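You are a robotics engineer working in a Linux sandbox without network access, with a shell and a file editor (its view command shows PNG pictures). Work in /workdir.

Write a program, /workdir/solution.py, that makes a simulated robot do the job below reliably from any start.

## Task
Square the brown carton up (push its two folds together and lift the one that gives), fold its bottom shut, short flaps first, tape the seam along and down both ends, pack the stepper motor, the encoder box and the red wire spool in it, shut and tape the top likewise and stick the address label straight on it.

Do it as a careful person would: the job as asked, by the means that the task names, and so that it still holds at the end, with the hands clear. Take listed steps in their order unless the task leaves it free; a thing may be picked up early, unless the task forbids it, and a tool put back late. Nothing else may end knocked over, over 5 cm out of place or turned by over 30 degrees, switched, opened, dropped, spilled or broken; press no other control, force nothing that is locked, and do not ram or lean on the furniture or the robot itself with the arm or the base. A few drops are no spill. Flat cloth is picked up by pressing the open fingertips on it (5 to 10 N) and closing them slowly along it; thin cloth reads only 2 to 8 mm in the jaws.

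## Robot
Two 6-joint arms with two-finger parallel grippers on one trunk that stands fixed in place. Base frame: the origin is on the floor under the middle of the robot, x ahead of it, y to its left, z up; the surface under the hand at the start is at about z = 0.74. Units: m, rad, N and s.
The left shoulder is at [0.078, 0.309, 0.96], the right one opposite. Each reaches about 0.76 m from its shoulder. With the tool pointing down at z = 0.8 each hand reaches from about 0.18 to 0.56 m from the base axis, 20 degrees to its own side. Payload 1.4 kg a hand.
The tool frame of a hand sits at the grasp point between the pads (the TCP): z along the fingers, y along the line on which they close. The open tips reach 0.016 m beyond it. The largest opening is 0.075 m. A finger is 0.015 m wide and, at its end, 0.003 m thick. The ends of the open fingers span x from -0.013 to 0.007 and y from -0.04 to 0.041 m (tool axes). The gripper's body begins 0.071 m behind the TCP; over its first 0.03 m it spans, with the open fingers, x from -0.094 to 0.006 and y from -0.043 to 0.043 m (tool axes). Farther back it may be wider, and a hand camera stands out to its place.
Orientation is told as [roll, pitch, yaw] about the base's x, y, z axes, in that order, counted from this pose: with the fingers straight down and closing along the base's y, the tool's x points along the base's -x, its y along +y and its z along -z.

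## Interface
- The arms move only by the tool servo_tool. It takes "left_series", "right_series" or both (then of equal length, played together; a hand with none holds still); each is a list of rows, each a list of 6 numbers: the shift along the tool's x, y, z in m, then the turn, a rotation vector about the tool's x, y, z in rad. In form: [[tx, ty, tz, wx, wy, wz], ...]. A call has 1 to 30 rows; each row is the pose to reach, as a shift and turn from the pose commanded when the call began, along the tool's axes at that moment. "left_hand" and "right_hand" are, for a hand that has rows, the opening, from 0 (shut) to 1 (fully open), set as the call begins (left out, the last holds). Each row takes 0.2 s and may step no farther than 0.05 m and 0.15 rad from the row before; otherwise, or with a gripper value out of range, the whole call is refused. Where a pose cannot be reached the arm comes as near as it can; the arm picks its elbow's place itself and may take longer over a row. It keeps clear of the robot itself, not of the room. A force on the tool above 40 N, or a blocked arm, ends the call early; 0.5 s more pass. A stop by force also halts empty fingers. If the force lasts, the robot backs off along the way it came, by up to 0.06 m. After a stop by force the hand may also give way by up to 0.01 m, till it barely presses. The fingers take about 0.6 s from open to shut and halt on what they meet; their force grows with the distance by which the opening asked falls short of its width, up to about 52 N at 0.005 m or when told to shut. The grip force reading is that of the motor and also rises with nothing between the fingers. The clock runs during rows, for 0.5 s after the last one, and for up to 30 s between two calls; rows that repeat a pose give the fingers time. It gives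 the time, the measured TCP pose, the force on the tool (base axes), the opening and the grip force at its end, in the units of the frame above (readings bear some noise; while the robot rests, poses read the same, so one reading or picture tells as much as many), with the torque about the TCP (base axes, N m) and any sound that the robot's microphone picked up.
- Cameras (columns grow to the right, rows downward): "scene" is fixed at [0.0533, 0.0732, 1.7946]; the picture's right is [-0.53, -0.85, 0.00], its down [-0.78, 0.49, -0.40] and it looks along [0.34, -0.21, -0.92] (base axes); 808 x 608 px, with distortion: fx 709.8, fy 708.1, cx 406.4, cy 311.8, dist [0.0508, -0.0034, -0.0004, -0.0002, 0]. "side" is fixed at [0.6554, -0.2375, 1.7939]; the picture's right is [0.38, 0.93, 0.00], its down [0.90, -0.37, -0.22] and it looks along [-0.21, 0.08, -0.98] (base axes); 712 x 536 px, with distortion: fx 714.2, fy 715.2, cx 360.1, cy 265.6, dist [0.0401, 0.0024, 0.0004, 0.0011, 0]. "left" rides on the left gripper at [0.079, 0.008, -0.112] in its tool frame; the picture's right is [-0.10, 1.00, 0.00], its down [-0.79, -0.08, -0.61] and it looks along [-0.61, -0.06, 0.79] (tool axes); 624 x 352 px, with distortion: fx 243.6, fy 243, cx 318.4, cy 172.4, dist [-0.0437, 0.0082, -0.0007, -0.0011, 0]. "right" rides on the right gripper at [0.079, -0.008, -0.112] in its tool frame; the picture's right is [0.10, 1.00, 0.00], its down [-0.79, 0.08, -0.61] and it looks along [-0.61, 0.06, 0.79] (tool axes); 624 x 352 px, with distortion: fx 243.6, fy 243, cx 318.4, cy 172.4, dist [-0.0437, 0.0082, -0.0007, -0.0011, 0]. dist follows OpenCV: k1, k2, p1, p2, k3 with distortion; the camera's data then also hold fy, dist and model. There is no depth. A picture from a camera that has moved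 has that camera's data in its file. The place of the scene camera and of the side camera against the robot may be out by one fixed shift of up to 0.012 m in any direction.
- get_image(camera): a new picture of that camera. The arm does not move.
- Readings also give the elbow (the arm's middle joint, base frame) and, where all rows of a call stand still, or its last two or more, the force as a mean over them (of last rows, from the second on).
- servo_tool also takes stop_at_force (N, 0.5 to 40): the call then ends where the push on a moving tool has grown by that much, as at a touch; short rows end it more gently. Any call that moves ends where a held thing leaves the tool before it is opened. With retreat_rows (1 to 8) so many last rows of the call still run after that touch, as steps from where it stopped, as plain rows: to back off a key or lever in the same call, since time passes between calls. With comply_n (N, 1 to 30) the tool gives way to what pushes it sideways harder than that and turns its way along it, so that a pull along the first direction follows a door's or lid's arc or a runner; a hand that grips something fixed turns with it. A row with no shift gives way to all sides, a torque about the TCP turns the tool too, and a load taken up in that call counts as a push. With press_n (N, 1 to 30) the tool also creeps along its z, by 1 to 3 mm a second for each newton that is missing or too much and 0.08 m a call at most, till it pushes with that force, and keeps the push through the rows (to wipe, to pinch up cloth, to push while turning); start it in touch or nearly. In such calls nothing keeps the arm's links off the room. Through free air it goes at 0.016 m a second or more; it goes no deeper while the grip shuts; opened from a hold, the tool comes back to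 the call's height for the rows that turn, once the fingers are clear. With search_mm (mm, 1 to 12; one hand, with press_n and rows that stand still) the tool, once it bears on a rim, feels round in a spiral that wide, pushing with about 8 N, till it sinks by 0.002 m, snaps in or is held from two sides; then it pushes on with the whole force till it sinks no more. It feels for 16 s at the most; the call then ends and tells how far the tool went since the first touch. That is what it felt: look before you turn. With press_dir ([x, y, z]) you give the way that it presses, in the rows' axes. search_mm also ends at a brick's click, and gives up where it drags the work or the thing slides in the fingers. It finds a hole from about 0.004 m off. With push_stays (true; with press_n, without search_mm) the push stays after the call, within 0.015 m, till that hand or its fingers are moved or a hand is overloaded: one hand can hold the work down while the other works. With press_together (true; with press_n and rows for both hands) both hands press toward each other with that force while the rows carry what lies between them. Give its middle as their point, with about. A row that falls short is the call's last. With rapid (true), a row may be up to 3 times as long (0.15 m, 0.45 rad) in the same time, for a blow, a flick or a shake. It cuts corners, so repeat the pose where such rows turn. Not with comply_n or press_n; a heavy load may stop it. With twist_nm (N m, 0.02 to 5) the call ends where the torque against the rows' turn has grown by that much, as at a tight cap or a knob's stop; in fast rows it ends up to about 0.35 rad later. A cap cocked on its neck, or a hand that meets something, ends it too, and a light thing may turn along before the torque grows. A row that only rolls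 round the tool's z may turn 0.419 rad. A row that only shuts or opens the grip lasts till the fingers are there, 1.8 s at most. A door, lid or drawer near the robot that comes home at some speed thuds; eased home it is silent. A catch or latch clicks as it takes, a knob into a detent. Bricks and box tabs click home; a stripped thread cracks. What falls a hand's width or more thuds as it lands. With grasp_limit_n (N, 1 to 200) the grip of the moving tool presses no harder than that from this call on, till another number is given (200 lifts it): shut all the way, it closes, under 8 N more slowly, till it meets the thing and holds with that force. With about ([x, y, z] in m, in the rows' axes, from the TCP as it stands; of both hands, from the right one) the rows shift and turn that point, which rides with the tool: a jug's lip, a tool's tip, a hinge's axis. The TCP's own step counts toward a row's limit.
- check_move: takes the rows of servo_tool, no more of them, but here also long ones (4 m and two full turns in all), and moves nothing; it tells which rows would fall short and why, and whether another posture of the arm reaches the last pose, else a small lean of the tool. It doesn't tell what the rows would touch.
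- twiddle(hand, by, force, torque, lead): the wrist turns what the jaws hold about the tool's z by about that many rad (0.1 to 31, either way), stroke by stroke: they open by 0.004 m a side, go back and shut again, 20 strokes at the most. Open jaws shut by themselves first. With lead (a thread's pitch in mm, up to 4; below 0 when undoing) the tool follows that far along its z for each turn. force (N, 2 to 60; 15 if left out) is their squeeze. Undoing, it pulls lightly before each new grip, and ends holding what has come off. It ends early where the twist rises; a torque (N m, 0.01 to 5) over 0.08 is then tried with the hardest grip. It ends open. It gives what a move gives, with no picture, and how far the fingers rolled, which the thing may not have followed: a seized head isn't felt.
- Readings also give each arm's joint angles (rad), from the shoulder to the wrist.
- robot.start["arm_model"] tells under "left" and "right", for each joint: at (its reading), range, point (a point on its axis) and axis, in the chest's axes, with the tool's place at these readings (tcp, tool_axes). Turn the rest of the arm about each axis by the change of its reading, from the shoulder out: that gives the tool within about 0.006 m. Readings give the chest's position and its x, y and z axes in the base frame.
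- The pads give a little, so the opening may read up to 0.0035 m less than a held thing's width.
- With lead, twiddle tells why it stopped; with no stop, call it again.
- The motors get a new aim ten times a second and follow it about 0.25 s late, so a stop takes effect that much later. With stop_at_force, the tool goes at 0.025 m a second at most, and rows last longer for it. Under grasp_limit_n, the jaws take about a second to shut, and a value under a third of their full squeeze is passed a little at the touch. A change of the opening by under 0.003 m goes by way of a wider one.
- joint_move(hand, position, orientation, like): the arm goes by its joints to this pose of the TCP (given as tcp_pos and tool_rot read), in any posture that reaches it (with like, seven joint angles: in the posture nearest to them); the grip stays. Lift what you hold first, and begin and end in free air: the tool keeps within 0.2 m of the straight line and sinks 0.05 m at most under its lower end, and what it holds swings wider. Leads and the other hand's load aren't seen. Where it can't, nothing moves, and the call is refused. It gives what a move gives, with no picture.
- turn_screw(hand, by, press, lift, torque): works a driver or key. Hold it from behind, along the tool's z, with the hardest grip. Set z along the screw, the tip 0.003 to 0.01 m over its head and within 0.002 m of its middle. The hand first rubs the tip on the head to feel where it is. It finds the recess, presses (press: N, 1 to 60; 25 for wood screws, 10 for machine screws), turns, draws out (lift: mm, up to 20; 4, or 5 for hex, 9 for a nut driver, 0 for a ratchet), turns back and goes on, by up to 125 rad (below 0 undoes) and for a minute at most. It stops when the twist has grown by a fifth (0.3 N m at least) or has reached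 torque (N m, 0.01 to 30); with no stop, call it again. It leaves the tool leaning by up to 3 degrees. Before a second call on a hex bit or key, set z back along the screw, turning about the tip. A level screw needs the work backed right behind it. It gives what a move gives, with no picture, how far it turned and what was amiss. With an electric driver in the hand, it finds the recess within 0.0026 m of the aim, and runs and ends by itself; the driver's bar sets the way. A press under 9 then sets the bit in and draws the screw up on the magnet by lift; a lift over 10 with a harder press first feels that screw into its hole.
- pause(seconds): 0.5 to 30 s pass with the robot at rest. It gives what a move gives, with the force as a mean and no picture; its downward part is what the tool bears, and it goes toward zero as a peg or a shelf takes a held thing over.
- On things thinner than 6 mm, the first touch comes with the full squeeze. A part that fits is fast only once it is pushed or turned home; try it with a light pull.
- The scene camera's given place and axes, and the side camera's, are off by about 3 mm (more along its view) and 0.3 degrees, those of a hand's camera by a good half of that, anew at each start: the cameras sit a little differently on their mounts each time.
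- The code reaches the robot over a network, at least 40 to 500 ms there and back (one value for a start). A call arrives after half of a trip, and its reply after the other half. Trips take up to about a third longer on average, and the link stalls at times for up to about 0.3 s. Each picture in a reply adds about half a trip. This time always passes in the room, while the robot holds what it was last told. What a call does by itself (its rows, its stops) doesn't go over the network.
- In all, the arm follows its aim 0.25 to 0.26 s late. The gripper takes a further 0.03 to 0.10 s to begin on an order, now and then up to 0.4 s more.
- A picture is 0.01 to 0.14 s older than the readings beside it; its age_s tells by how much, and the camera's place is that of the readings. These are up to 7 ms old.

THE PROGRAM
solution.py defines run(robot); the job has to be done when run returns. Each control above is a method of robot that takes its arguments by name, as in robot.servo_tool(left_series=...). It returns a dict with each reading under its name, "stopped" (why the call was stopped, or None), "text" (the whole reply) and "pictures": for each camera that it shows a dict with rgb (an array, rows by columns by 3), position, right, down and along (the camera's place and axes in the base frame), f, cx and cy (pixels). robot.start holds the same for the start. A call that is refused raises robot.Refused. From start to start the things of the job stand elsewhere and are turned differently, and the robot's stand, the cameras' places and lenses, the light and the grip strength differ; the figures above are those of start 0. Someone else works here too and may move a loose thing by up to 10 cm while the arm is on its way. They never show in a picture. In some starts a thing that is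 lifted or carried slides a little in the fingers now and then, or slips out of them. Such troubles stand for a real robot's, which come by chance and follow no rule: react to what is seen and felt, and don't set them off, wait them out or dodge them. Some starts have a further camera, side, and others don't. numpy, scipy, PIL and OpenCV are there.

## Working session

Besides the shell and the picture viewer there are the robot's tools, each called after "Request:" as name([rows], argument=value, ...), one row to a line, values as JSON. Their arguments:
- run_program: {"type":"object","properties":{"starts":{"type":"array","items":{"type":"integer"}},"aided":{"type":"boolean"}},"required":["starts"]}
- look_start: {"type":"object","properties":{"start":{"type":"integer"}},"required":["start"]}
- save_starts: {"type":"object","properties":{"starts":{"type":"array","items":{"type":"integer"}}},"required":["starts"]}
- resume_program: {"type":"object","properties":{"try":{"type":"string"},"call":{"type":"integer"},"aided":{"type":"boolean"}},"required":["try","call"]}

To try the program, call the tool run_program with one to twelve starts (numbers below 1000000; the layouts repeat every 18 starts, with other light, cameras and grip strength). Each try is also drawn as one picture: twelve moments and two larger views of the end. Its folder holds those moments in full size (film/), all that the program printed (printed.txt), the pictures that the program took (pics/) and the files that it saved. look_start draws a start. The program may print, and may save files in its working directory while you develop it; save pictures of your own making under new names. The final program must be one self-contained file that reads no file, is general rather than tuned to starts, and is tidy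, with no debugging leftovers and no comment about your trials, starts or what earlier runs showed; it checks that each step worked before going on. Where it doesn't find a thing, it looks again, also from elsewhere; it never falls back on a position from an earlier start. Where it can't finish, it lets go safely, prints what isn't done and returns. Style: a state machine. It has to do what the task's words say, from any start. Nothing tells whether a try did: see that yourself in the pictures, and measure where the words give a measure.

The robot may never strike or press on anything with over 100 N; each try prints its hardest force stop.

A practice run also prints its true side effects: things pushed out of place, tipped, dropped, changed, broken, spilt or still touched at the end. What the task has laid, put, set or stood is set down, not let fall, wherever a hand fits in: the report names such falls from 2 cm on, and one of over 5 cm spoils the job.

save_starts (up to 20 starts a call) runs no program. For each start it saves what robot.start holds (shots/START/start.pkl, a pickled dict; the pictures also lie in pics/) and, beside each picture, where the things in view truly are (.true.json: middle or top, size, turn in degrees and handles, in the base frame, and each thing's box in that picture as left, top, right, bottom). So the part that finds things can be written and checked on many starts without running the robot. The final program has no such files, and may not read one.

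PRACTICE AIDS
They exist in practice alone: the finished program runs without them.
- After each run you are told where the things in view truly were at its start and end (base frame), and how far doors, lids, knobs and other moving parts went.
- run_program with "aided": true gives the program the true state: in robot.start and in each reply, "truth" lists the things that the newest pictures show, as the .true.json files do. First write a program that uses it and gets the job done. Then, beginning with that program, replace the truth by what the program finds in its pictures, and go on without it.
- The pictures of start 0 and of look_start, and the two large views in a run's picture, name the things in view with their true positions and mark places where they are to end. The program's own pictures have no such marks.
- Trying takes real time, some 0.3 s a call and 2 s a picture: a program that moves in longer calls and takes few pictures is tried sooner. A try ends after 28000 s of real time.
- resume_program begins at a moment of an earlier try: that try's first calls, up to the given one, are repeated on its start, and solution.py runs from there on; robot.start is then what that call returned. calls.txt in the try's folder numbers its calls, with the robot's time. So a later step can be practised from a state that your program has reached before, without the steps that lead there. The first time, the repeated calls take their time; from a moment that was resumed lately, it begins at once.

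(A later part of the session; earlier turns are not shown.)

```bash
cd /workdir && for s in 200 201 202 203 204 205 206 207 208 209 210 211; do echo "-- $s"; cat runs/053_start$s/printed.txt | uniq -c | head -12; done; ls runs/053_start200; sed -n 446,545p src/job.py
```

```text
-- 200
      2 fold_long: a finger has missed the rim
      1 fold_far: the carton is not to be made out
      3 fold_long: a finger has missed the rim
      6 fold_long: the hands have no room to take the carton
      1 Not done: the step "fold long", and all that follows it.
-- 201
      1 pack: the red wire spool is no longer where it was seen
-- 202
      2 fold_long: a finger has missed the rim
-- 203
      1 fold_long: the near flap has not come down
      1 fold_long: a finger has missed the rim
      1 fold_long: the near flap has not come down
      6 fold_long: a finger has missed the rim
      1 Not done: the step "fold long", and all that follows it.
-- 204
      3 fold_long: a finger has missed the rim
      1 return_gun: a move ended early: stopped in row 2 (right hand): the held thing left the tool; the commanded pose is now the measured one
-- 205
      1 fold_far: the near flap is not held flat
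-- 206
      1 raise_fold: a move ended early: stopped in row 1 (right hand): the arm was blocked; the commanded pose is now the measured one
      1 drawing back: a move ended early: stopped in row 9 (right hand): the arm was blocked; the commanded pose is now the measured one
      1 raise_fold: the fingertips have missed the folds
      1 square_up: a move ended early: stopped in row 6 (right hand): the arm was blocked; the commanded pose is now the measured one
      1 drawing back: a move ended early: stopped in row 4 (right hand): the arm was blocked; the commanded pose is now the measured one
      1 tidy: the tape gun was not gripped
      1 Not done: the step "tidy", and all that follows it.
-- 207
      3 fold_long: a finger has missed the rim
      1 fold_long: the near flap has not come down
      1 pack: the stepper motor is no longer where it was seen
      2 fold_long: a finger has missed the rim
-- 208
-- 209
      1 align: a move ended early: out of reach
      1 fold_long: the near flap has not come down
      6 fold_long: a finger has missed the rim
      1 Not done: the step "fold long", and all that follows it.
-- 210
      1 fold_long: a finger has missed the rim
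-- 211
calls.txt
film
film.png
pics
printed.txt
solution.py
        return Grasp(poses[best], held[best[0]], endings[0][best[0]], mark[best])

    def shift(self, name, goals, least=-1.0):
        """Brings a thing to one of the goals with the hand that is better placed for that; tells if one had room enough."""
        endings, boxes = {side: self.endings(side, name, goals) for side in SIDES}, self.obstacles(None, [name])
        plans = {side: self.choose_grasp(side, name, self.places[name], endings[side], boxes) for side in SIDES}
        side = max(SIDES, key=lambda s: plans[s].mark + 0.02 * OUT[s])
        if plans[side].mark < least * endings['right'][1].max() - 0.06:
            return False
        self.park(OTHER[side])
        self.find_from_above(side, name, plans[side].pose)
        plan = self.choose_grasp(side, name, self.places[name], endings[side], boxes)
        self.note('take', side, name, describe(plan.pose), describe(plan.goal @ plan.grasp), plan.mark)
        if plan.mark < min(plans[side].mark, 0.5) - 0.2:
            raise Trouble('the %s is no longer where the hand can take it' % name)
        self.take(side, name, plan.pose, plan.grasp)
        self.put(side, plan.goal, goals.height, goals.middle)
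        if OUT[side] * self.bot.pose(side)[1, 3] < -0.03 and goals.height < WALL:
            self.park(side)
        return True

    def raised(self, side, T, height, middle=None):
        """The pose this much higher, and nearer to a middle; high up the wrist can only hold the hand leaning away from the shoulder."""
        p = T[..., :3, 3]
        out, inward = p - self.bot.arm[side].base, 0 if middle is None else (middle - p) * [2, 2, 0]
        Z = Rz(np.arctan2(out[..., 1], out[..., 0]))
        return frame(p + height * (EZ + inward), Z @ Ry(-2.6 * max(height - 0.025, 0)) @ Z.swapaxes(-1, -2) @ T[..., :3, :3])

    def find_from_above(self, side, name, T):
        """Looks at a thing with the hand turned as for the grasp T, so that the arm's flaws are alike in both."""
        distance = 0.27 if name == GUN else 0.19
        above = shifted(self.eyes.vantage(side, V(*self.places[name][:2], T[2, 3]), T[:3, :3], distance), 0, 0, 0.01)
        if self.limb(side, OPEN).rate(above, self.obstacles(side), False)[1][0] > 0.4:
            self.travel(side, above, OPEN)
            views = without([self.shoot(side)], solids([b for other, place in self.places.items() if other != name for b in boxes_of(other, place)]))
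            fit = self.eyes.fit(views, [model_of(name, self.places[name], 0.006)], (14, 10, 6, 4, 3))
            if self.accept(name, fit) is None and not self.visits['doubt']:
                self.visits['doubt'] = 1
                raise Trouble('the %s is no longer where it was seen' % name)
        self.visits['doubt'] = 0

    def take(self, side, name, T, grasp):
        """Comes down on a thing to the pose T, grips it and lifts it; the grasp is the hand's pose in the thing's frame."""
        bot = self.bot
        way = [self.raised(side, T, z) for z in (0.06, 0.025, 0)]
        self.travel(side, way[0], OPEN)
        lack = (way[0] - bot.pose(side))[:3, 3]
        bot.move({side: [shifted(pose, lack) for pose in way[:2]]}, 0.1)
        bot.settle({side: way[1]})
        bot.move({side: shifted(bot.aim(side), 0, 0, -0.025)}, 0.08)
        self.grip_squarely(side, name, wrap(place_of(T @ inv(grasp))[2] - self.places[name][2], rad(ALIKE[name])))
        self.note('gripped', bot.opening(side), (bot.pose(side) - T)[:3, 3])
        if not 0.7 < bot.opening(side) / WIDTH[name] < 1.45 or gap(bot.pose(side), T)[0] > 0.016:
            self.let_go(side, OPEN)
            raise Trouble('the %s was not gripped' % name)
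        bot.holding[side] = Held(name, shifted(grasp, 0, 0, bot.pose(side)[2, 3] - T[2, 3]))
        self.places[name] = place_of(bot.pose(side) @ inv(grasp))
        bot.move({side: [self.raised(side, bot.aim(side), z) for z in (0.025, 0.07)]}, 0.08)

    def grip_squarely(self, side, name, twist):
        """Shuts the jaws; if they catch a thing by its edges, from which it could snap out, they try again somewhat turned."""
        bot, T = self.bot, self.bot.aim(side)
        poses = frame(T[:3, 3], Rz(np.radians([0, -12, 12, -24, 24]) * math.copysign(1, twist)) @ T[:3, :3])
        marks = self.limb(side, OPEN).rate(poses, self.obstacles(None, [name]))[1]
        for k in [0, *1 + np.flatnonzero(marks[1:] > 0)]:
            if k:
                self.note('askew', bot.opening(side), deg(twist), int(k))
                bot.grip({side: WIDTH[name] + 0.02}, 3)
            bot.move({side: poses[k]}, grips={side: WIDTH[name] + 0.016}, rest=1)
            bot.grip({side: 0}, 6, grasp_limit_n=200 if name == GUN else 35)
            if bot.opening(side) < WIDTH[name] + 0.0035:
                return

    def put(self, side, goal, height=0.06, middle=None):
        """Sets what the hand holds down at this pose; where it lands on something, a little farther off or nearer."""
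        bot, (name, grasp) = self.bot, self.bot.holding[side]
        for spot in (goal @ frame([x, 0, 0]) for x in (0, 0.013, -0.013)):
            T = spot @ grasp
            way = [self.raised(side, T, z, middle) for z in np.linspace(height, 0.025, 5)]
            self.travel(side, way[0], speed=0.16)
            lack = (way[0] - bot.pose(side))[:3, 3]
            bot.move({side: [shifted(pose, lack) for pose in way]}, 0.12)
            if bot.pose(side)[2, 3] < way[-1][2, 3] + 0.02:
                bot.settle({side: way[-1]})
                bot.move({side: shifted(bot.aim(side), (T - way[-1])[:3, 3] - (0.013 if name == GUN else 0.005) * EZ)}, 0.06, rest=1)
            self.note('put', bot.opening(side), (bot.pose(side) - T)[:3, 3])
            gripped = bot.opening(side) > WIDTH[name] / 2
            if gripped and bot.pose(side)[2, 3] < T[2, 3] + 0.016:
                self.places[name] = place_of(spot)
                return self.let_go(side, bot.opening(side) + (0.04 if name == GUN else 0.014), height, middle)
            bot.move({side: way[::-1]}, 0.12)
            if not gripped:
                break
        raise Trouble('the %s could not be set down' % name)

    def let_go(self, side, opening, height=0.06, middle=None):
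        self.bot.holding.pop(side, None)
        self.bot.grip({side: opening}, 3, grasp_limit_n=200)
        self.bot.move({side: [self.raised(side, self.bot.pose(side), z, middle) for z in np.linspace(0, height, 5)[1:]]}, 0.15)
```

```bash
cd /workdir && cat src/bot.py | sed -n 1,148p; cat src/carton.py; cat src/dev.py
```

```text
FLAWS = 13


class Trouble(Exception):
    """A step did not come off."""


class Bot:
    """Absolute, true poses on top of the relative servo_tool rows: readings and aims are corrected for the arms' flaws."""

    def __init__(self, robot):
        self.robot, self.now = robot, robot.start
        self.arm = {s: Arm(robot.start, s) for s in SIDES}
        self.flaws = {s: np.zeros(FLAWS) for s in SIDES}
        self.sent = {s: self.reading(s) for s in SIDES}
        self.heard, self.holding, self.adrift = '', {}, set()

    def reading(self, side):
        R = Rotation.from_euler('xyz', self.now[side + '_tool_rot']).as_matrix() @ R_DOWN
        return frame(self.now[side + '_tcp_pos'], R)

    def read_angles(self, side):
        return self.arm[side].angles(self.now[side + '_joint angles'])

    def offset(self, side, q):
        return self.arm[side].slips(q) @ self.flaws[side]

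    def angles(self, side):
        q = self.read_angles(side)
        return q + self.offset(side, q)

    def pose(self, side):
        return self.arm[side].pose(self.angles(side))

    def aim(self, side):
        q = self.arm[side].solve(self.sent[side])[0]
        return self.arm[side].pose(q + self.offset(side, q))

    def lag(self, side):
        return self.aim(side)[:3, 3] - self.pose(side)[:3, 3]

    def opening(self, side):
        return self.now[side + '_finger_gap']

    @staticmethod
    def fill(rows, legs, step, turn):
        """Adds to each hand's rows as many as the longest leg needs."""
        count = max(1, math.ceil(max(max(d / step, a / turn) for d, a in (gap(*leg) for leg in legs.values())) - 1e-6))
        for side, (A, B) in legs.items():
            rows[side] += [between(A, B, (i + 1) / count) for i in range(count)]

    def play(self, paths, jolts, grips=None, rest=0, **options):
        """Runs through the joint angles, one set a row; a hand whose path is shorter waits at its end.

        A touch on something hard can jolt a hand enough to stop it; so many times the move then goes gently on."""
        count, goals = max(map(len, paths.values())) + rest, {}
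        for side, path in paths.items():
            q = true = np.array(path)[np.minimum(np.arange(count), len(path) - 1)]
            for _ in range(3):
                q = true - self.offset(side, q)
            goals[side] = self.arm[side].pose(self.arm[side].within(q))
        done, before, stopped = 0, dict(self.sent), None
        while done < count:
            # A stop drops the aims of both hands, so a hand that was only holding still gets its aim back.
            goals.update({s: [before[s]] * count for s in SIDES if s not in goals and self.sent[s] is not before[s]})
            rows, passed = {s: [self.sent[s]] for s in goals}, []
            while len(passed) < 30 and done < count:
                self.fill(rows, {s: (rows[s][-1], goals[s][done]) for s in goals}, 0.008 if stopped and not passed else 0.048, 0.145)
                passed += [done] * (len(rows[side]) - len(passed) - 2) + [done + 1]
                done += 1
            stopped = self.send({s: poses[1:31] for s, poses in rows.items()}, grips or {}, options)
            if not stopped:
                done = passed[:30][-1]
                continue
            where = re.search(r'row (\d+) \((\w+) hand\): (the held thing left|the force on the tool)', stopped)
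            jolts -= 1
            if not where or (jolts < 0 if 'force' in where[3] else where[2] in self.holding or jolts < -4):
                raise Trouble('a move ended early: %s' % stopped)
            done = ([0, 0] + passed)[int(where[1])]

    def send(self, rows, grips, options):
        """One call with these poses; tells why it ended early, if it did."""
        args = dict(options)
        for side, poses in rows.items():
            steps = [inv(self.sent[side]) @ T for T in poses]
            args[side + '_series'] = [[float(x) for x in (*D[:3, 3], *rotvec(D[:3, :3]))] for D in steps]
            if side in grips:
                args[side + '_hand'] = float(np.clip(grips[side] / OPEN, 0, 1))
        try:
            self.now = self.robot.servo_tool(**args)
        except self.robot.Refused as why:
            raise Trouble('a move was refused: %s' % why)
        self.heard += ''.join(line for line in self.now['text'].split('\n') if line.startswith('heard'))
        stopped, short = self.now['stopped'], re.search(r'out of reach\D*(\d+)', self.now['text'])
        if stopped:
            self.sent, self.adrift = {s: self.reading(s) for s in SIDES}, set(SIDES)
        else:
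            self.sent.update({s: poses[int(short[1]) - 1 if short else -1] for s, poses in rows.items()})
            self.adrift |= set(rows if short else ())
        return stopped or short and 'out of reach'

    def listen(self):
        """What was heard since this was last asked."""
        heard, self.heard = self.heard, ''
        return heard

    def retune(self, side):
        """After a stop the aim is only roughly known; a move by the joints, in free air, sets it anew."""
        for T in (self.sent[side], self.reading(side)):
            if side in self.adrift:
                turn = Rotation.from_matrix(T[:3, :3] @ R_DOWN).as_euler('xyz')
                with suppress(self.robot.Refused):
                    self.now = self.robot.joint_move(hand=side, position=T[:3, 3].tolist(), orientation=turn.tolist(), like=self.now[side + '_joint angles'])
                    self.sent[side] = T
                    self.adrift.remove(side)

    def move(self, ways, speed=0.15, **options):
        """Straight lines through the way points; two hands pass theirs at the same time."""
        ways = {s: [w] if np.ndim(w) == 2 else list(w) for s, w in ways.items()}
        rows = {s: [self.aim(s)] for s in ways}
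        for k in range(max(len(w) for w in ways.values())):
            self.fill(rows, {s: (rows[s][-1], w[min(k, len(w) - 1)]) for s, w in ways.items()}, 0.2 * speed, min(0.13, 0.9 * speed))
        self.play({s: self.arm[s].solve(np.array(r[1:]))[0] for s, r in rows.items()}, 2, **options)

    def swing(self, ways, speed=0.22, **options):
        """Evenly in the joints through the given sets of angles."""
        paths = {}
        for side, stops in ways.items():
            arm = self.arm[side]
            stops = [arm.solve(self.aim(side))[0]] + list(stops)
            fine = np.concatenate([np.linspace(a, b, 2 + int(80 * np.abs(b - a).max()))[1:] for a, b in zip(stops, stops[1:])])
            last, paths[side] = self.aim(side), []
            for q, following in zip(fine, arm.pose(fine[1:])):
                d, a = gap(last, following)
                if d > 0.2 * speed or a > 0.135:
                    last = arm.pose(q)
                    paths[side].append(q)
            paths[side].append(fine[-1])
        self.play(paths, 0, **options)

    def grip(self, grips, rows=4, **options):
        self.move({s: self.aim(s) for s in grips}, grips=grips, rest=rows - 1, **options)

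    def settle(self, goals, speed=0.1):
        """Takes up what the soft arms lack of these poses."""
        self.move({s: shifted(self.aim(s), T[:3, 3] - self.pose(s)[:3, 3]) for s, T in goals.items()}, speed)


STANDING, LYING, UPENDED = 0, -math.pi / 2, -math.pi
# The walls and their flaps, by number.
END, FAR_SIDE = {'left': 0, 'right': 2}, 1


class Carton(namedtuple('Carton', 'stance sealed numbers')):
    """The opened carton. Its x runs along its length and its z to the end that is worked on; the other end may be sealed.

    The stance is its turn about x; the numbers are x, y, yaw, shear and the folds of the four flaps at that end."""

    def changed(self, **values):
        numbers = self.numbers.copy()
        for name, value in values.items():
            numbers[{'place': slice(0, 3), 'shear': 3, 'folds': slice(4, 8)}[name]] = value
        return self._replace(numbers=numbers)

    def slack(self):
        """Whether nothing keeps it square yet."""
        return not self.sealed and self.numbers[4] < 0.5

    def folded(self):
        """Whether both long flaps have been folded down, even if they have sprung back part of the way."""
        return min(self.numbers[5::2]) > rad(38)

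    def leaning(self, shear):
        """The lying carton at another shear, with its lower wall where it is."""
        shift = SHORT * (math.sin(shear) - math.sin(self.numbers[3])) * level(self.numbers[2])
        return self.changed(place=self.numbers[:3] + shift, shear=shear)

    def turned(self, stance):
        """The half sealed carton in another stance, filling the same room."""
        shift = FLAP / 2 * (math.sin(stance) - math.sin(self.stance)) * level(self.numbers[2] + math.pi / 2)
        return self._replace(stance=stance).changed(place=self.numbers[:3] + shift)

    def walls(self):
        """The middle of each wall's inner face, with x pointing out."""
        shear = self.numbers[3]
        across = SHORT * level(math.pi / 2 + shear)
        return [frame(LONG * EX, Rz(shear)), frame(-across, Rz(-math.pi / 2)), frame(-LONG * EX, Rz(math.pi + shear)), frame(across, Rz(math.pi / 2))]

    def panels(self):
        """Walls and flaps in the carton's own frame."""
        panels = []
        for k, wall in enumerate(self.walls()):
            width = LONG if k % 2 else SHORT
            panels.append((wall @ frame([BOARD / 2, 0, 0]), V(BOARD / 2, width, WALL / 2)))
            for end, fold in ((1, self.numbers[4 + k]), (-1, self.sealed * math.pi / 2)):
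                hinge = wall @ frame([0, 0, end * WALL / 2], Ry(-end * fold))
                panels.append((hinge @ frame([BOARD / 2, 0, end * FLAP / 2]), V(BOARD / 2, width - .002, FLAP / 2)))
        return panels

    def grounded(self, T):
        """The pose, raised or lowered until the carton rests on the table."""
        low = min((T @ P)[2, 3] - np.abs((T @ P)[2, :3]) @ half for P, half in self.panels())
        return shifted(T, 0, 0, TABLE - low)

    def pose(self):
        return self.grounded(on_table(*self.numbers[:3]) @ frame(R=Rx(self.stance)))

    def rim(self):
        return self.pose() @ frame([0, 0, WALL / 2])

    def lid(self):
        return self.rim() @ frame([0, 0, BOARD])

    def floor(self):
        return self.pose() @ frame([0, 0, BOARD - WALL / 2])

    def hinge(self, k, fold):
        """A flap's frame at its hinge: z runs up the flap and x out of its outer face."""
        return self.pose() @ self.walls()[k] @ frame([0, 0, WALL / 2], Ry(-fold))

    def boxes(self):
        T = self.pose()
        return [box(T @ P, *half) for P, half in self.panels()]

    def model(self, spread):
        return Model(lambda numbers: solids(self._replace(numbers=numbers).boxes()), like_card, self.numbers, spread)


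import os, sys, time, pickle, glob, traceback
np.set_printoptions(precision=3, suppress=True, linewidth=220)
FROM = None
try: START = int(os.getcwd().split('start')[-1])
except ValueError: START = -1
say = print
if START >= 0:
    LOG = open('log.txt', 'w', buffering=1)
    def print(*a, **k): say(*a, file=LOG, **k)
class Rec:
    def __init__(self, robot):
        self.r = robot; self.start = robot.start; self.Refused = robot.Refused; self.n = 0; self.truth = {}; self.pics = []; self.saves = []; self.log = {}; self.bot = None
        self.take(robot.start)
    def take(self, r):
        self.fresh = {x['name'].replace('brown carton ', ''): x for x in r.get('truth') or []}
        self.truth.update(self.fresh)
    def __getattr__(self, k):
        f = getattr(self.r, k)
        def g(**kw):
            r = f(**kw); self.n += 1; self.take(r)
            self.log[self.n] = dict(now={a: v for a, v in (self.bot.now if k == 'get_image' else r).items() if a not in ('pictures', 'truth')}, truth=dict(self.truth), fresh=list(self.fresh), flaws={s: o.copy() for s, o in self.bot.flaws.items()})
            if k == 'get_image': self.pics.append((self.n, kw['camera'], getattr(self.bot, 'tag', '')))
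            if r.get('stopped'): print('#%d STOPPED %s' % (self.n, r['stopped'][8:62]))
            for line in r.get('text', '').split('\n'):
                if 'out of reach' in line or 'would meet' in line or ('heard' in line and 'rip' not in line): print('#%d NOTE %s' % (self.n, line[:160]))
            return r
        return g
    def save(self):
        pickle.dump(dict(log=self.log, start=self.start0, pictures=self.pictures, pics=self.pics, saves=self.saves), open('state.pkl', 'wb'))
LAST = ['']
def cs(b):
    s = cs0(b); same = s == LAST[0]; LAST[0] = s
    return '=' if same else s
def cs0(b):
    T = b.robot.fresh; s = ''
    c = T.get('brown carton')
    if c: s += 'C%s y%d t%d ' % (ints(1e3 * V(*c['centre'])), c['yaw'], c['tilt'])
    for n in sorted(T):
        if 'now' in T[n] and (n == 'right wall' or 'wall' not in n) and (abs(T[n]['now']) > 2 or 'wall' in n): s += ''.join(w[0] for w in n.split())[:2] + ':%d ' % T[n]['now']
    return s
def ints(v): return ','.join('%d' % round(x) for x in v)
def show(b, tag='', sides=SIDES, truth=True):
    s = '#%d %s' % (b.robot.n, tag)
    for side in sides:
        if abs(b.pose(side)[1, 3]) < .48 or b.pose(side)[2, 3] < .96: s += ' |%s %s lag %s F %s' % (side[0], ints(1e3 * tip_of(b.pose(side))), ints(b.lag(side) * 1e3), ints(b.now[side + '_force']))
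    print(s + (' |' + cs(b) if truth else ''))
def describe(T):
    z = T[:3, 2]; y = heading(z); t = math.acos(-z[2]); r = rotvec(tilted(y, t).T @ T[:3, :3])[2]
    return '(%d %d %d)' % (deg(y), deg(t), deg(r))
def true_flat(T):
    bw, lw = T['back wall'], T['left wall']; u = unit((np.array(bw['pivot']) - lw['pivot']) * [1, 1, 0]); C = np.array(bw['pivot']) - .19 * u
    return V(C[0], C[1], heading(-u))
def true_box(T):
    """carton frame: x right wall -> left wall, y front -> back, z bottom -> top"""
    f = np.array(T['brown carton']['centre']); B = np.array(T['right wall']['pivot']); z = -unit(T['right wall']['axis'])
    k = np.array(T['back wall']['centre'])
    x = unit(np.array(T['left wall']['pivot']) - T['back wall']['pivot']); x = unit(x - z * (z @ x))
    return frame((f + k) / 2, np.column_stack([x, np.cross(z, x), z]))
def layout(n):
    import json
    T = {}
    for f in glob.glob('/workdir/shots/*/pics/*.true.json'):
        if int(f.split('/')[3]) % 18 == n % 18: T.update({t['name']: t for t in json.load(open(f))['things']})
    return T
X0 = [.22, .17, .22, .22, .32, .32, .27, .27, .37, .22, .27, .17, .27, .32, .22, .32, .27, .22]
GY = [-.561, -.511, -.561, -.511, -.511, -.561, -.561, -.611, -.511, -.511, -.511, -.561, -.661, -.611, -.611, -.611, -.561, -.661]
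def true_pose(t): return on_table(*t['centre'][:2], rad(t['yaw']))
def plain(v): return ('NT', type(v).__name__, *v) if hasattr(v, '_fields') else [plain(x) for x in v] if isinstance(v, list) else v
def unplain(v): return globals()[v[1]](*v[2:]) if isinstance(v, tuple) and v[:1] == ('NT',) else [unplain(x) for x in v] if isinstance(v, list) else v
def harness(robot, cls, main):
    rec = Rec(robot); t0 = time.time(); now = robot.start
    if FROM:
        old = pickle.load(open(glob.glob('/workdir/runs/%03d_start%d/state.pkl' % (FROM[0], START))[0], 'rb'))
        rec.start = dict(old['start'], pictures=old['pictures']); rec.n = FROM[1]; rec.saves = [s for s in old['saves'] if s[0] <= FROM[1]]
        rec.truth = dict(old['log'][FROM[1]]['truth']); rec.take(now)
    rec.start0 = {k: v for k, v in rec.start.items() if k != 'pictures'}; rec.pictures = rec.start['pictures']
    job = cls(rec); rec.bot = b = job.bot
    def mark(tag):
        rec.saves.append((rec.n, tag, pickle.dumps(({k: plain(v) for k, v in job.__dict__.items() if k not in ('bot', 'eyes', 'mark', 'views')}, (b.flaws, {k: tuple(v) for k, v in b.holding.items()}), b.sent, b.now if 'pictures' not in b.now else {k: v for k, v in b.now.items() if k != 'pictures'}, job.eyes.errors, job.eyes.doubt, job.eyes.cast))))
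        print('== #%d t=%.0f %s' % (rec.n, b.now['t'], tag)); rec.save()
    job.mark = mark
    if FROM:
        s = [s for s in rec.saves if s[0] == FROM[1]][0]; d, (b.flaws, b.holding), b.sent, b.now, job.eyes.errors, job.eyes.doubt, job.eyes.cast = pickle.loads(s[2]); job.__dict__.update({k: unplain(v) for k, v in d.items()}); rec.saves = [x for x in rec.saves if x[0] < FROM[1]]; b.holding = {k: Held(*v) for k, v in b.holding.items()}
    try: main(job)
    except Exception: print(''.join(l for l in traceback.format_exc().splitlines(True)[-9:] if '^^' not in l and '~~' not in l)); say('FAILED')
    finally: mark('end'); print('real %.0f s, sim %.0f' % (time.time() - t0, b.now['t']))
def true_places(b):
    T = dict(layout(START)); T.update(b.robot.truth); x0, gy = X0[START % 18], GY[START % 18]; pl = lambda n, d=0: V(*T[n]['centre'][:2], rad(T[n]['yaw'] + d))
    o = {GUN: pl('red tape gun') if 'red tape gun' in T else V(x0 + .224, gy, rad(10)), LABEL: pl('address label', -90), **{n: pl(n) for n in ITEMS}}
    try:
        o[FLAT] = true_flat(T); B = true_box(T); x = B[:3, 0] * np.sign(B[1, 0]); o[CARTON] = V(B[0, 3], B[1, 3], heading(x))
    except Exception: pass
    return o
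PER = {FLAT: 180, ENCODER: 180, MOTOR: 90, SPOOL: 1, CARTON: 180}
def perr(n, p, t): return '%d,%d,%d' % (*((p[:2] - t[:2]) * 1e3).round(), round(deg(wrap(p[2] - t[2], rad(PER.get(n, 360))))))
class Dev(Job):
    P = {}; TROUBLES = 7; troubles = 0
    def recover(self): self.troubles += 1; self.note('RECOVER'); Job.recover(self)
    def note(self, *a): show(self.bot, ' '.join('%.3f' % x if isinstance(x, float) else ints(1e3 * x) if isinstance(x, np.ndarray) else str(x) for x in a))
    def trace(self, name, fit):
        t = true_places(self.bot).get(name)
        print('#%d fit %s share %.2f err %s %s%s' % (self.bot.robot.n, name, fit.share, perr(name, fit.numbers, t) if t is not None else '-', np.degrees(fit.numbers[3:]).round().astype(int) if len(fit.numbers) > 3 else '', cs(self.bot) if name == CARTON else ''))
    def roller_note(self, S, place, point):
        b = self.bot; g = b.robot.fresh.get('red tape gun'); G = b.pose('right') @ inv(b.holding['right'].grasp)
        print('#%d roll aim %s lean %d at %s F %s%s %s|%s' % (b.robot.n, ints(1e3 * V(*point[:2])), point[2], ints(1e3 * place), ints(S[:3, :3].T @ b.now['right_force']),
              ' err %s' % ints(1e3 * S[:3, :3].T @ (g['centre'] - apply(G, [0, 0, .029]))) if g else '', ' '.join(w for w in ('rip', 'snap') if any(w in l for l in b.now['text'].split('\n') if l.startswith('heard'))), cs(b)))
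    def label_note(self):
        t = self.bot.robot.fresh.get('address label'); self.note('label', {k: v for k, v in t.items() if k not in ('box', 'name', 'size')} if t else '')
    def drive(self, state, until=None, most=60):
        state = state or self.state
        for _ in range(most):
            self.state = state; self.mark(state)
            if state == until or state is None: return
            self.bot.tag = state; state = self.step(state)
            if self.troubles > self.TROUBLES: print('TOO MUCH TROUBLE'); return
            if self.state == 'survey' and self.places:
                T = true_places(self.bot); print(' '.join('%s:%s' % (n[:3], perr(n, p, T[n])) for n, p in self.places.items() if n in T))
```

```bash
cd /workdir && head -c 900 runs/053_start203/calls.txt; echo; wc runs/053_start203/calls.txt; nproc; cat tools/fl.py | head -40; cat exp/a2.py
```

```text
1 2.1 s servo_tool
2 6.8 s servo_tool
3 7.2 s get_image
4 9.5 s servo_tool
5 9.8 s get_image
6 13.6 s servo_tool
7 13.9 s get_image
8 20.0 s servo_tool
9 20.4 s get_image
10 25.3 s servo_tool
11 25.6 s get_image
12 26.3 s get_image
13 30.7 s servo_tool
14 31.1 s get_image
15 36.0 s servo_tool
16 36.4 s get_image
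17 40.9 s servo_tool
18 41.3 s get_image
19 43.2 s servo_tool
20 43.5 s get_image
21 57.1 s servo_tool
22 57.4 s get_image
23 60.3 s servo_tool
24 60.7 s get_image
25 71.4 s servo_tool
26 71.8 s get_image
27 73.4 s servo_tool
28 74.8 s servo_tool
29 75.9 s servo_tool
30 77.2 s servo_tool
31 78.9 s servo_tool
32 81.5 s servo_tool
33 83.4 s servo_tool
34 87.1 s servo_tool
35 89.0 s servo_tool
36 90.0 s servo_tool
37 91.7 s servo_tool
38 93.4 s servo_tool
39 95.1 s servo_tool
40 98.4 s servo_tool
41 98.8 s get_image
42 101.3 s servo_tool
43 101.6 s get_image
44 104.4 s servo_tool
45
  510  2040 11600 runs/053_start203/calls.txt
2
exec(open('/workdir/tools/base.py').read())
import re
# per fold_long attempt: fingertips in the true rim frame, flap angles
for run in sys.argv[1:]:
  for d in sorted(glob.glob('/workdir/runs/%s_start*'%run)):
    st=pickle.load(open(d+'/state.pkl','rb')); L=open(d+'/log.txt').read().split('\n'); row=''
    for l in L:
        m=re.match(r'#(\d+) (pins|pinned|claw|left on|out|flat) ',l)
        if not m: continue
        n=int(m[1]); T=st['log'][n]['truth']; now=st['log'][n]['now']
        B=true_box(T); x=B[:3,0]*np.sign(B[1,0]); top=B[2,2]>0
        C=frame(V(B[0,3],B[1,3],B[2,3]+WALL/2),Rz(heading(x)))
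        g=lambda w:T.get(w,{}).get('now',0)
        e='top' if top else 'bottom'
        fl={k:g('%s %s flap'%(k,e)) if '%s %s flap'%(k,e) in T else 0 for k in ('front','back','left','right')}
        near=max(fl['front'],fl['back'],key=abs)
        def tip(s):
            P=frame(V(*now[s+'_tcp_pos']),Rz(now[s+'_tool_rot'][2])@Ry(now[s+'_tool_rot'][1])@Rx(now[s+'_tool_rot'][0])@np.diag([-1,1,-1])); return ints(1e3*apply(inv(C),tip_of(P)))
        if m[2]=='pins': C0=C; row='%s %s %s y%d'%(run,d.split('start')[-1],e[:3],deg(heading(x))); continue
        dd=inv(C0)@C
        row+=' |%s %d (%d,%d,%d)'%(m[2][:4],near,dd[0,3]*1e3,dd[1,3]*1e3,deg(heading(dd[:3,0])))
        if m[2]=='pinned': row+=' L%s R%s s%d,%d'%(tip('left'),tip('right'),fl['left'],fl['right'])
        if m[2]=='left on': row+=' L%s'%tip('left')
        if m[2]=='flat': print(('OK  ' if near>85 else 'BAD ')+row)
def run(robot): harness(robot, Dev, main)
def main(j):
    j.drive('survey', None, 90)
```

```bash
cd /workdir && diff old/job_052.py src/job.py; sed -n 578,592p src/job.py; grep -n "LONG, SHORT\|^LONG\|WALL =" src/*.py | head
```

```text
212c212,213
< FLARED, AJAR = (-40, 0, -40, 0), (87, 52, 87, 52)
---
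> # How the flaps spring back (degrees) after each step of the folding.
> FLARED, SHORT_IN, NEAR_IN, AJAR = (-40, 0, -40, 0), (70, 0, 70, 0), (83, 0, 87, 42), (87, 52, 87, 52)
794c795
<         folded = self.carton = self.carton.changed(folds=np.radians([70, 0, 70, 0]))
---
>         folded = self.carton = self.carton.changed(folds=np.radians(SHORT_IN))
809,810c810,811
<         self.examine(self.flaps_may_be((70, 0, 70, 0), (83, 0, 87, 42), AJAR))
<         if min(self.carton.numbers[5::2]) > rad(42):
---
>         self.examine(self.flaps_may_be(SHORT_IN, NEAR_IN, AJAR))
>         if self.carton.folded():
814c815,816
<         S = self.carton.rim()
---
>         # An empty carton slides away a little while the near flap is first bent.
>         S, grip_y = self.carton.rim(), 0.025 if self.carton.sealed or self.carton.numbers[7] > rad(20) else 0.016
825,827c827,831
<         self.both_to(pins(out=0.05, up=0.035), {'left': 0.0, 'right': OPEN})
<         self.both([pins(up=0.025), pins(), pins(force=12)], 0.08, rest=1)
<         self.note('pinned')
---
>         self.both_to(pins(out=0.07, up=0.04), {'left': 0.0, 'right': OPEN})
>         self.both([pins(out=0.04, up=0.033), pins(up=0.025), pins(), pins(force=12)], 0.08, rest=1)
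>         self.note('pinned', *[(bot.pose(side) - T)[:3, 3] for side, T in pins().items()])
>         if any((bot.pose(side) - T)[2, 3] < -0.022 for side, T in pins().items()):
>             raise Trouble('a finger has missed the rim')
831,832c835,836
<         bot.move({'left': [pins()['left'], pins(out=0.01, up=0.07)['left'], self.on_lid(.06, .02, .07), self.on_lid(.02, .025, .05)]}, 0.15)
<         bot.move({'left': [self.on_lid(.02, .025, .028), self.on_lid(.02, .025, .028, 6)]}, 0.1, rest=1)
---
>         bot.move({'left': [pins()['left'], pins(out=0.01, up=0.07)['left'], self.on_lid(.06, .02, .07), self.on_lid(.02, grip_y, .05)]}, 0.15)
>         bot.move({'left': [self.on_lid(.02, grip_y, .028), self.on_lid(.02, grip_y, .028, 6)]}, 0.1, rest=1)
837,838c841,844
<         bot.move({'left': [self.on_lid(.02, .025, .006, 6), self.on_lid(.02, .025, .006, 11)]}, 0.1, rest=1)
<         self.note('flat')
---
>         bot.move({'left': [self.on_lid(.02, grip_y, .006, 6), self.on_lid(.02, grip_y, .006, 11)]}, 0.1, rest=1)
>         self.note('flat', apply(inv(S), tip_of(bot.pose('left'))))
>         if abs(apply(inv(S), tip_of(bot.pose('left')))[2] - 0.002) > 0.011:
>             raise Trouble('the near flap has not come down')
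868c874,876
<         self.examine(self.flaps_may_be(90, AJAR))
---
>         self.examine(self.flaps_may_be(90, AJAR, NEAR_IN, SHORT_IN))
>         if not self.carton.folded():
>             return 'fold_long'
        return 'align'

    def both_to(self, goals, openings):
        """Both hands to their poses, first the one whose goal is freer of the other arm."""
        def room(side):
            q = self.bot.arm[side].solve(goals[side])[0]
            return self.limb(side).clearance(q[None], self.obstacles(side)[-1:]).min()
        order = sorted(SIDES, key=room, reverse=True)
        if room(order[0]) < 0.02:
            self.park(order[1])
        for side in order:
            self.travel(side, goals[side], openings[side])

    def backstop(self, F, reach, tilt):
        """The left fingertips, lying this far to the left of F and pointing at it."""
src/find.py:99:LONG, SHORT, WALL, FLAP, BOARD = 0.11, 0.08, 0.091, 0.08, 0.0035
src/job.py:200:        inside = distances(np.dstack([MAP, np.full(MAP.shape[:2], TABLE)]), [box(floor, LONG, SHORT, 1)]) < -0.018
```

```bash
cd /workdir && ls -d runs/05[0-2]* | tr '\n' ' '; echo; d=$(ls -d runs/05*_start134); grep -n "gun\|== " $d/log.txt | tail -42 | cut -c1-200; grep -h " short |" runs/051*/log.txt | cut -c1-130 | head -14
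```

```text
runs/050_start11 runs/050_start12 runs/050_start13 runs/050_start14 runs/050_start15 runs/050_start16 runs/050_start17 runs/050_start7 runs/050_start8 runs/050_start9 runs/051_start108 runs/051_start109 runs/051_start110 runs/051_start111 runs/051_start112 runs/051_start113 runs/051_start114 runs/051_start115 runs/051_start118 runs/051_start120 runs/051_start123 runs/051_start125 runs/052_start126 runs/052_start127 runs/052_start128 runs/052_start129 runs/052_start130 runs/052_start132 runs/052_start134 runs/052_start135 runs/052_start137 runs/052_start138 runs/052_start139 runs/052_start142 
153:== #257 t=575 check_seam
156:== #261 t=580 stand_up
161:== #267 t=601 stand_up
168:== #277 t=623 stand_up
171:== #281 t=628 flare
177:== #293 t=655 pack
185:== #313 t=694 pack
192:== #333 t=734 pack
200:== #352 t=771 pack
209:== #370 t=812 pack
216:== #384 t=847 pack
224:== #408 t=894 pack
226:== #412 t=900 fold_short
231:== #421 t=923 fold_long
238:== #433 t=951 fold_far
243:== #439 t=969 turn
249:== #449 t=992 turn
255:== #459 t=1014 turn
257:== #463 t=1020 take_gun
258:#465 fit tape gun share 0.67 err 7,-1,1 
259:#465 gun () 0.596 0 |l 348,-29,912 lag 0,1,4 F -1,0,-1 |r 553,-511,877 lag 0,-1,-3 F -1,0,0 |C522,-107,787 y-51 t90 bb:90 bt:51 fb:90 ft:50 lb:89 lt:87 rt:87 
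261:== #472 t=1039 tape
292:== #507 t=1111 return_gun
293:#507 gun () 0.551 22 |l 453,-54,874 lag 2,0,5 F -5,2,-1 |r 597,-300,1090 lag 9,0,38 F -3,1,-6 |=
295:== #513 t=1126 check_seam
298:== #517 t=1131 take_label
303:== #532 t=1162 stick_label
313:== #545 t=1191 press_label
322:== #559 t=1234 check_label
325:== #565 t=1243 tidy
326:#567 fit tape gun share 0.64 err 9,-3,1 
327:#570 fit tape gun share 0.77 err 6,1,1 
328:#570 take right tape gun (32 19 0) (11 19 0) 0.945 |r 524,-531,877 lag 0,1,-5 F 10,-7,2 |C521,-107,787 y-51 t90 bb:90 bt:89 fb:90 ft:90 lt:89 rb:89 rt:89 rw:89 
330:tidy: the tape gun was not gripped
332:== #581 t=1268 tidy
333:#583 fit tape gun share 0.70 err 11,1,0 
334:#585 fit tape gun share 0.92 err 13,1,1 
335:#585 take right tape gun (32 24 0) (11 24 0) 0.945 |r 519,-530,868 lag 0,0,-1 F -3,3,-1 |=
338:== #598 t=1291 tidy
339:#600 fit tape gun share 0.71 err 14,1,1 
340:== #601 t=1296 None
341:== #601 t=1296 end
#143 short |l 433,-90,877 lag -6,19,-15 F 2,-4,3 |r 439,-229,873 lag -6,-14,-12 F -1,2,3 |C363,-163,866 y-87 t90 lb:130 rb:136 rw:
#451 short |l 441,-101,820 lag -10,15,-24 F -3,0,4 |r 438,-218,807 lag -10,-8,-11 F -1,1,3 |C523,-162,787 y-91 t90 bb:90 fb:90 lb:
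#122 short |l 392,-91,874 lag -4,18,-12 F 2,-4,3 |r 392,-230,872 lag -8,-15,-11 F 0,3,2 |C309,-154,866 y-92 t90 lb:131 rb:140 rw:8
#375 short |l 397,-102,819 lag -10,17,-23 F -1,1,3 |r 394,-213,808 lag -8,-11,-12 F 2,1,4 |C469,-159,787 y-91 t90 bb:90 fb:90 lb:8
#132 short |l 436,-94,876 lag -3,20,-14 F 2,-3,1 |r 442,-231,875 lag -8,-14,-13 F 0,3,4 |C358,-158,866 y-89 t90 lb:135 rb:137 rw:8
#104 short |l 432,-92,875 lag -5,19,-13 F 2,-5,2 |r 438,-230,875 lag -7,-14,-14 F 0,3,3 |C353,-160,866 y-90 t90 lb:133 rb:136 rw:9
#293 short |l 435,-103,819 lag -9,15,-23 F -1,0,4 |r 441,-217,810 lag -10,-11,-14 F -1,1,4 |C509,-153,787 y-88 t90 fb:90 lb:89 lt:
#133 short |l 429,-91,875 lag -4,19,-13 F 0,-3,2 |r 434,-228,875 lag -7,-15,-13 F -1,2,4 |C352,-156,866 y-88 t90 lb:130 rb:139 rw:
#352 short |l 436,-102,820 lag -10,16,-24 F 0,0,4 |r 441,-213,809 lag -11,-13,-13 F 1,2,3 |C510,-147,787 y-88 t90 bb:90 fb:90 lb:8
#92 short |l 433,-89,876 lag -6,19,-14 F -2,0,2 |r 439,-227,873 lag -6,-14,-11 F 0,2,3 |C357,-161,866 y-88 t90 bt:3 lb:130 rb:137 
#307 short |l 437,-104,821 lag -9,17,-24 F -1,1,4 |r 443,-217,809 lag -10,-9,-13 F -2,1,4 |C519,-153,787 y-88 t90 fb:90 lb:89 lt:1
#85 short |l 431,-93,877 lag -6,19,-16 F 4,-6,2 |r 441,-231,874 lag -7,-13,-12 F -1,3,2 |C347,-162,866 y-87 t90 lb:132 rb:137 rw:9
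#343 short |l 431,-101,821 lag -11,15,-24 F -1,1,4 |r 439,-216,808 lag -10,-10,-12 F -3,0,4 |C501,-150,787 y-87 t90 bb:90 fb:90 lb
#150 short |l 435,-93,878 lag -6,20,-16 F 2,-4,2 |r 443,-231,874 lag -8,-13,-12 F 1,2,3 |C357,-155,866 y-90 t90 lb:129 rb:135 rw:8
```

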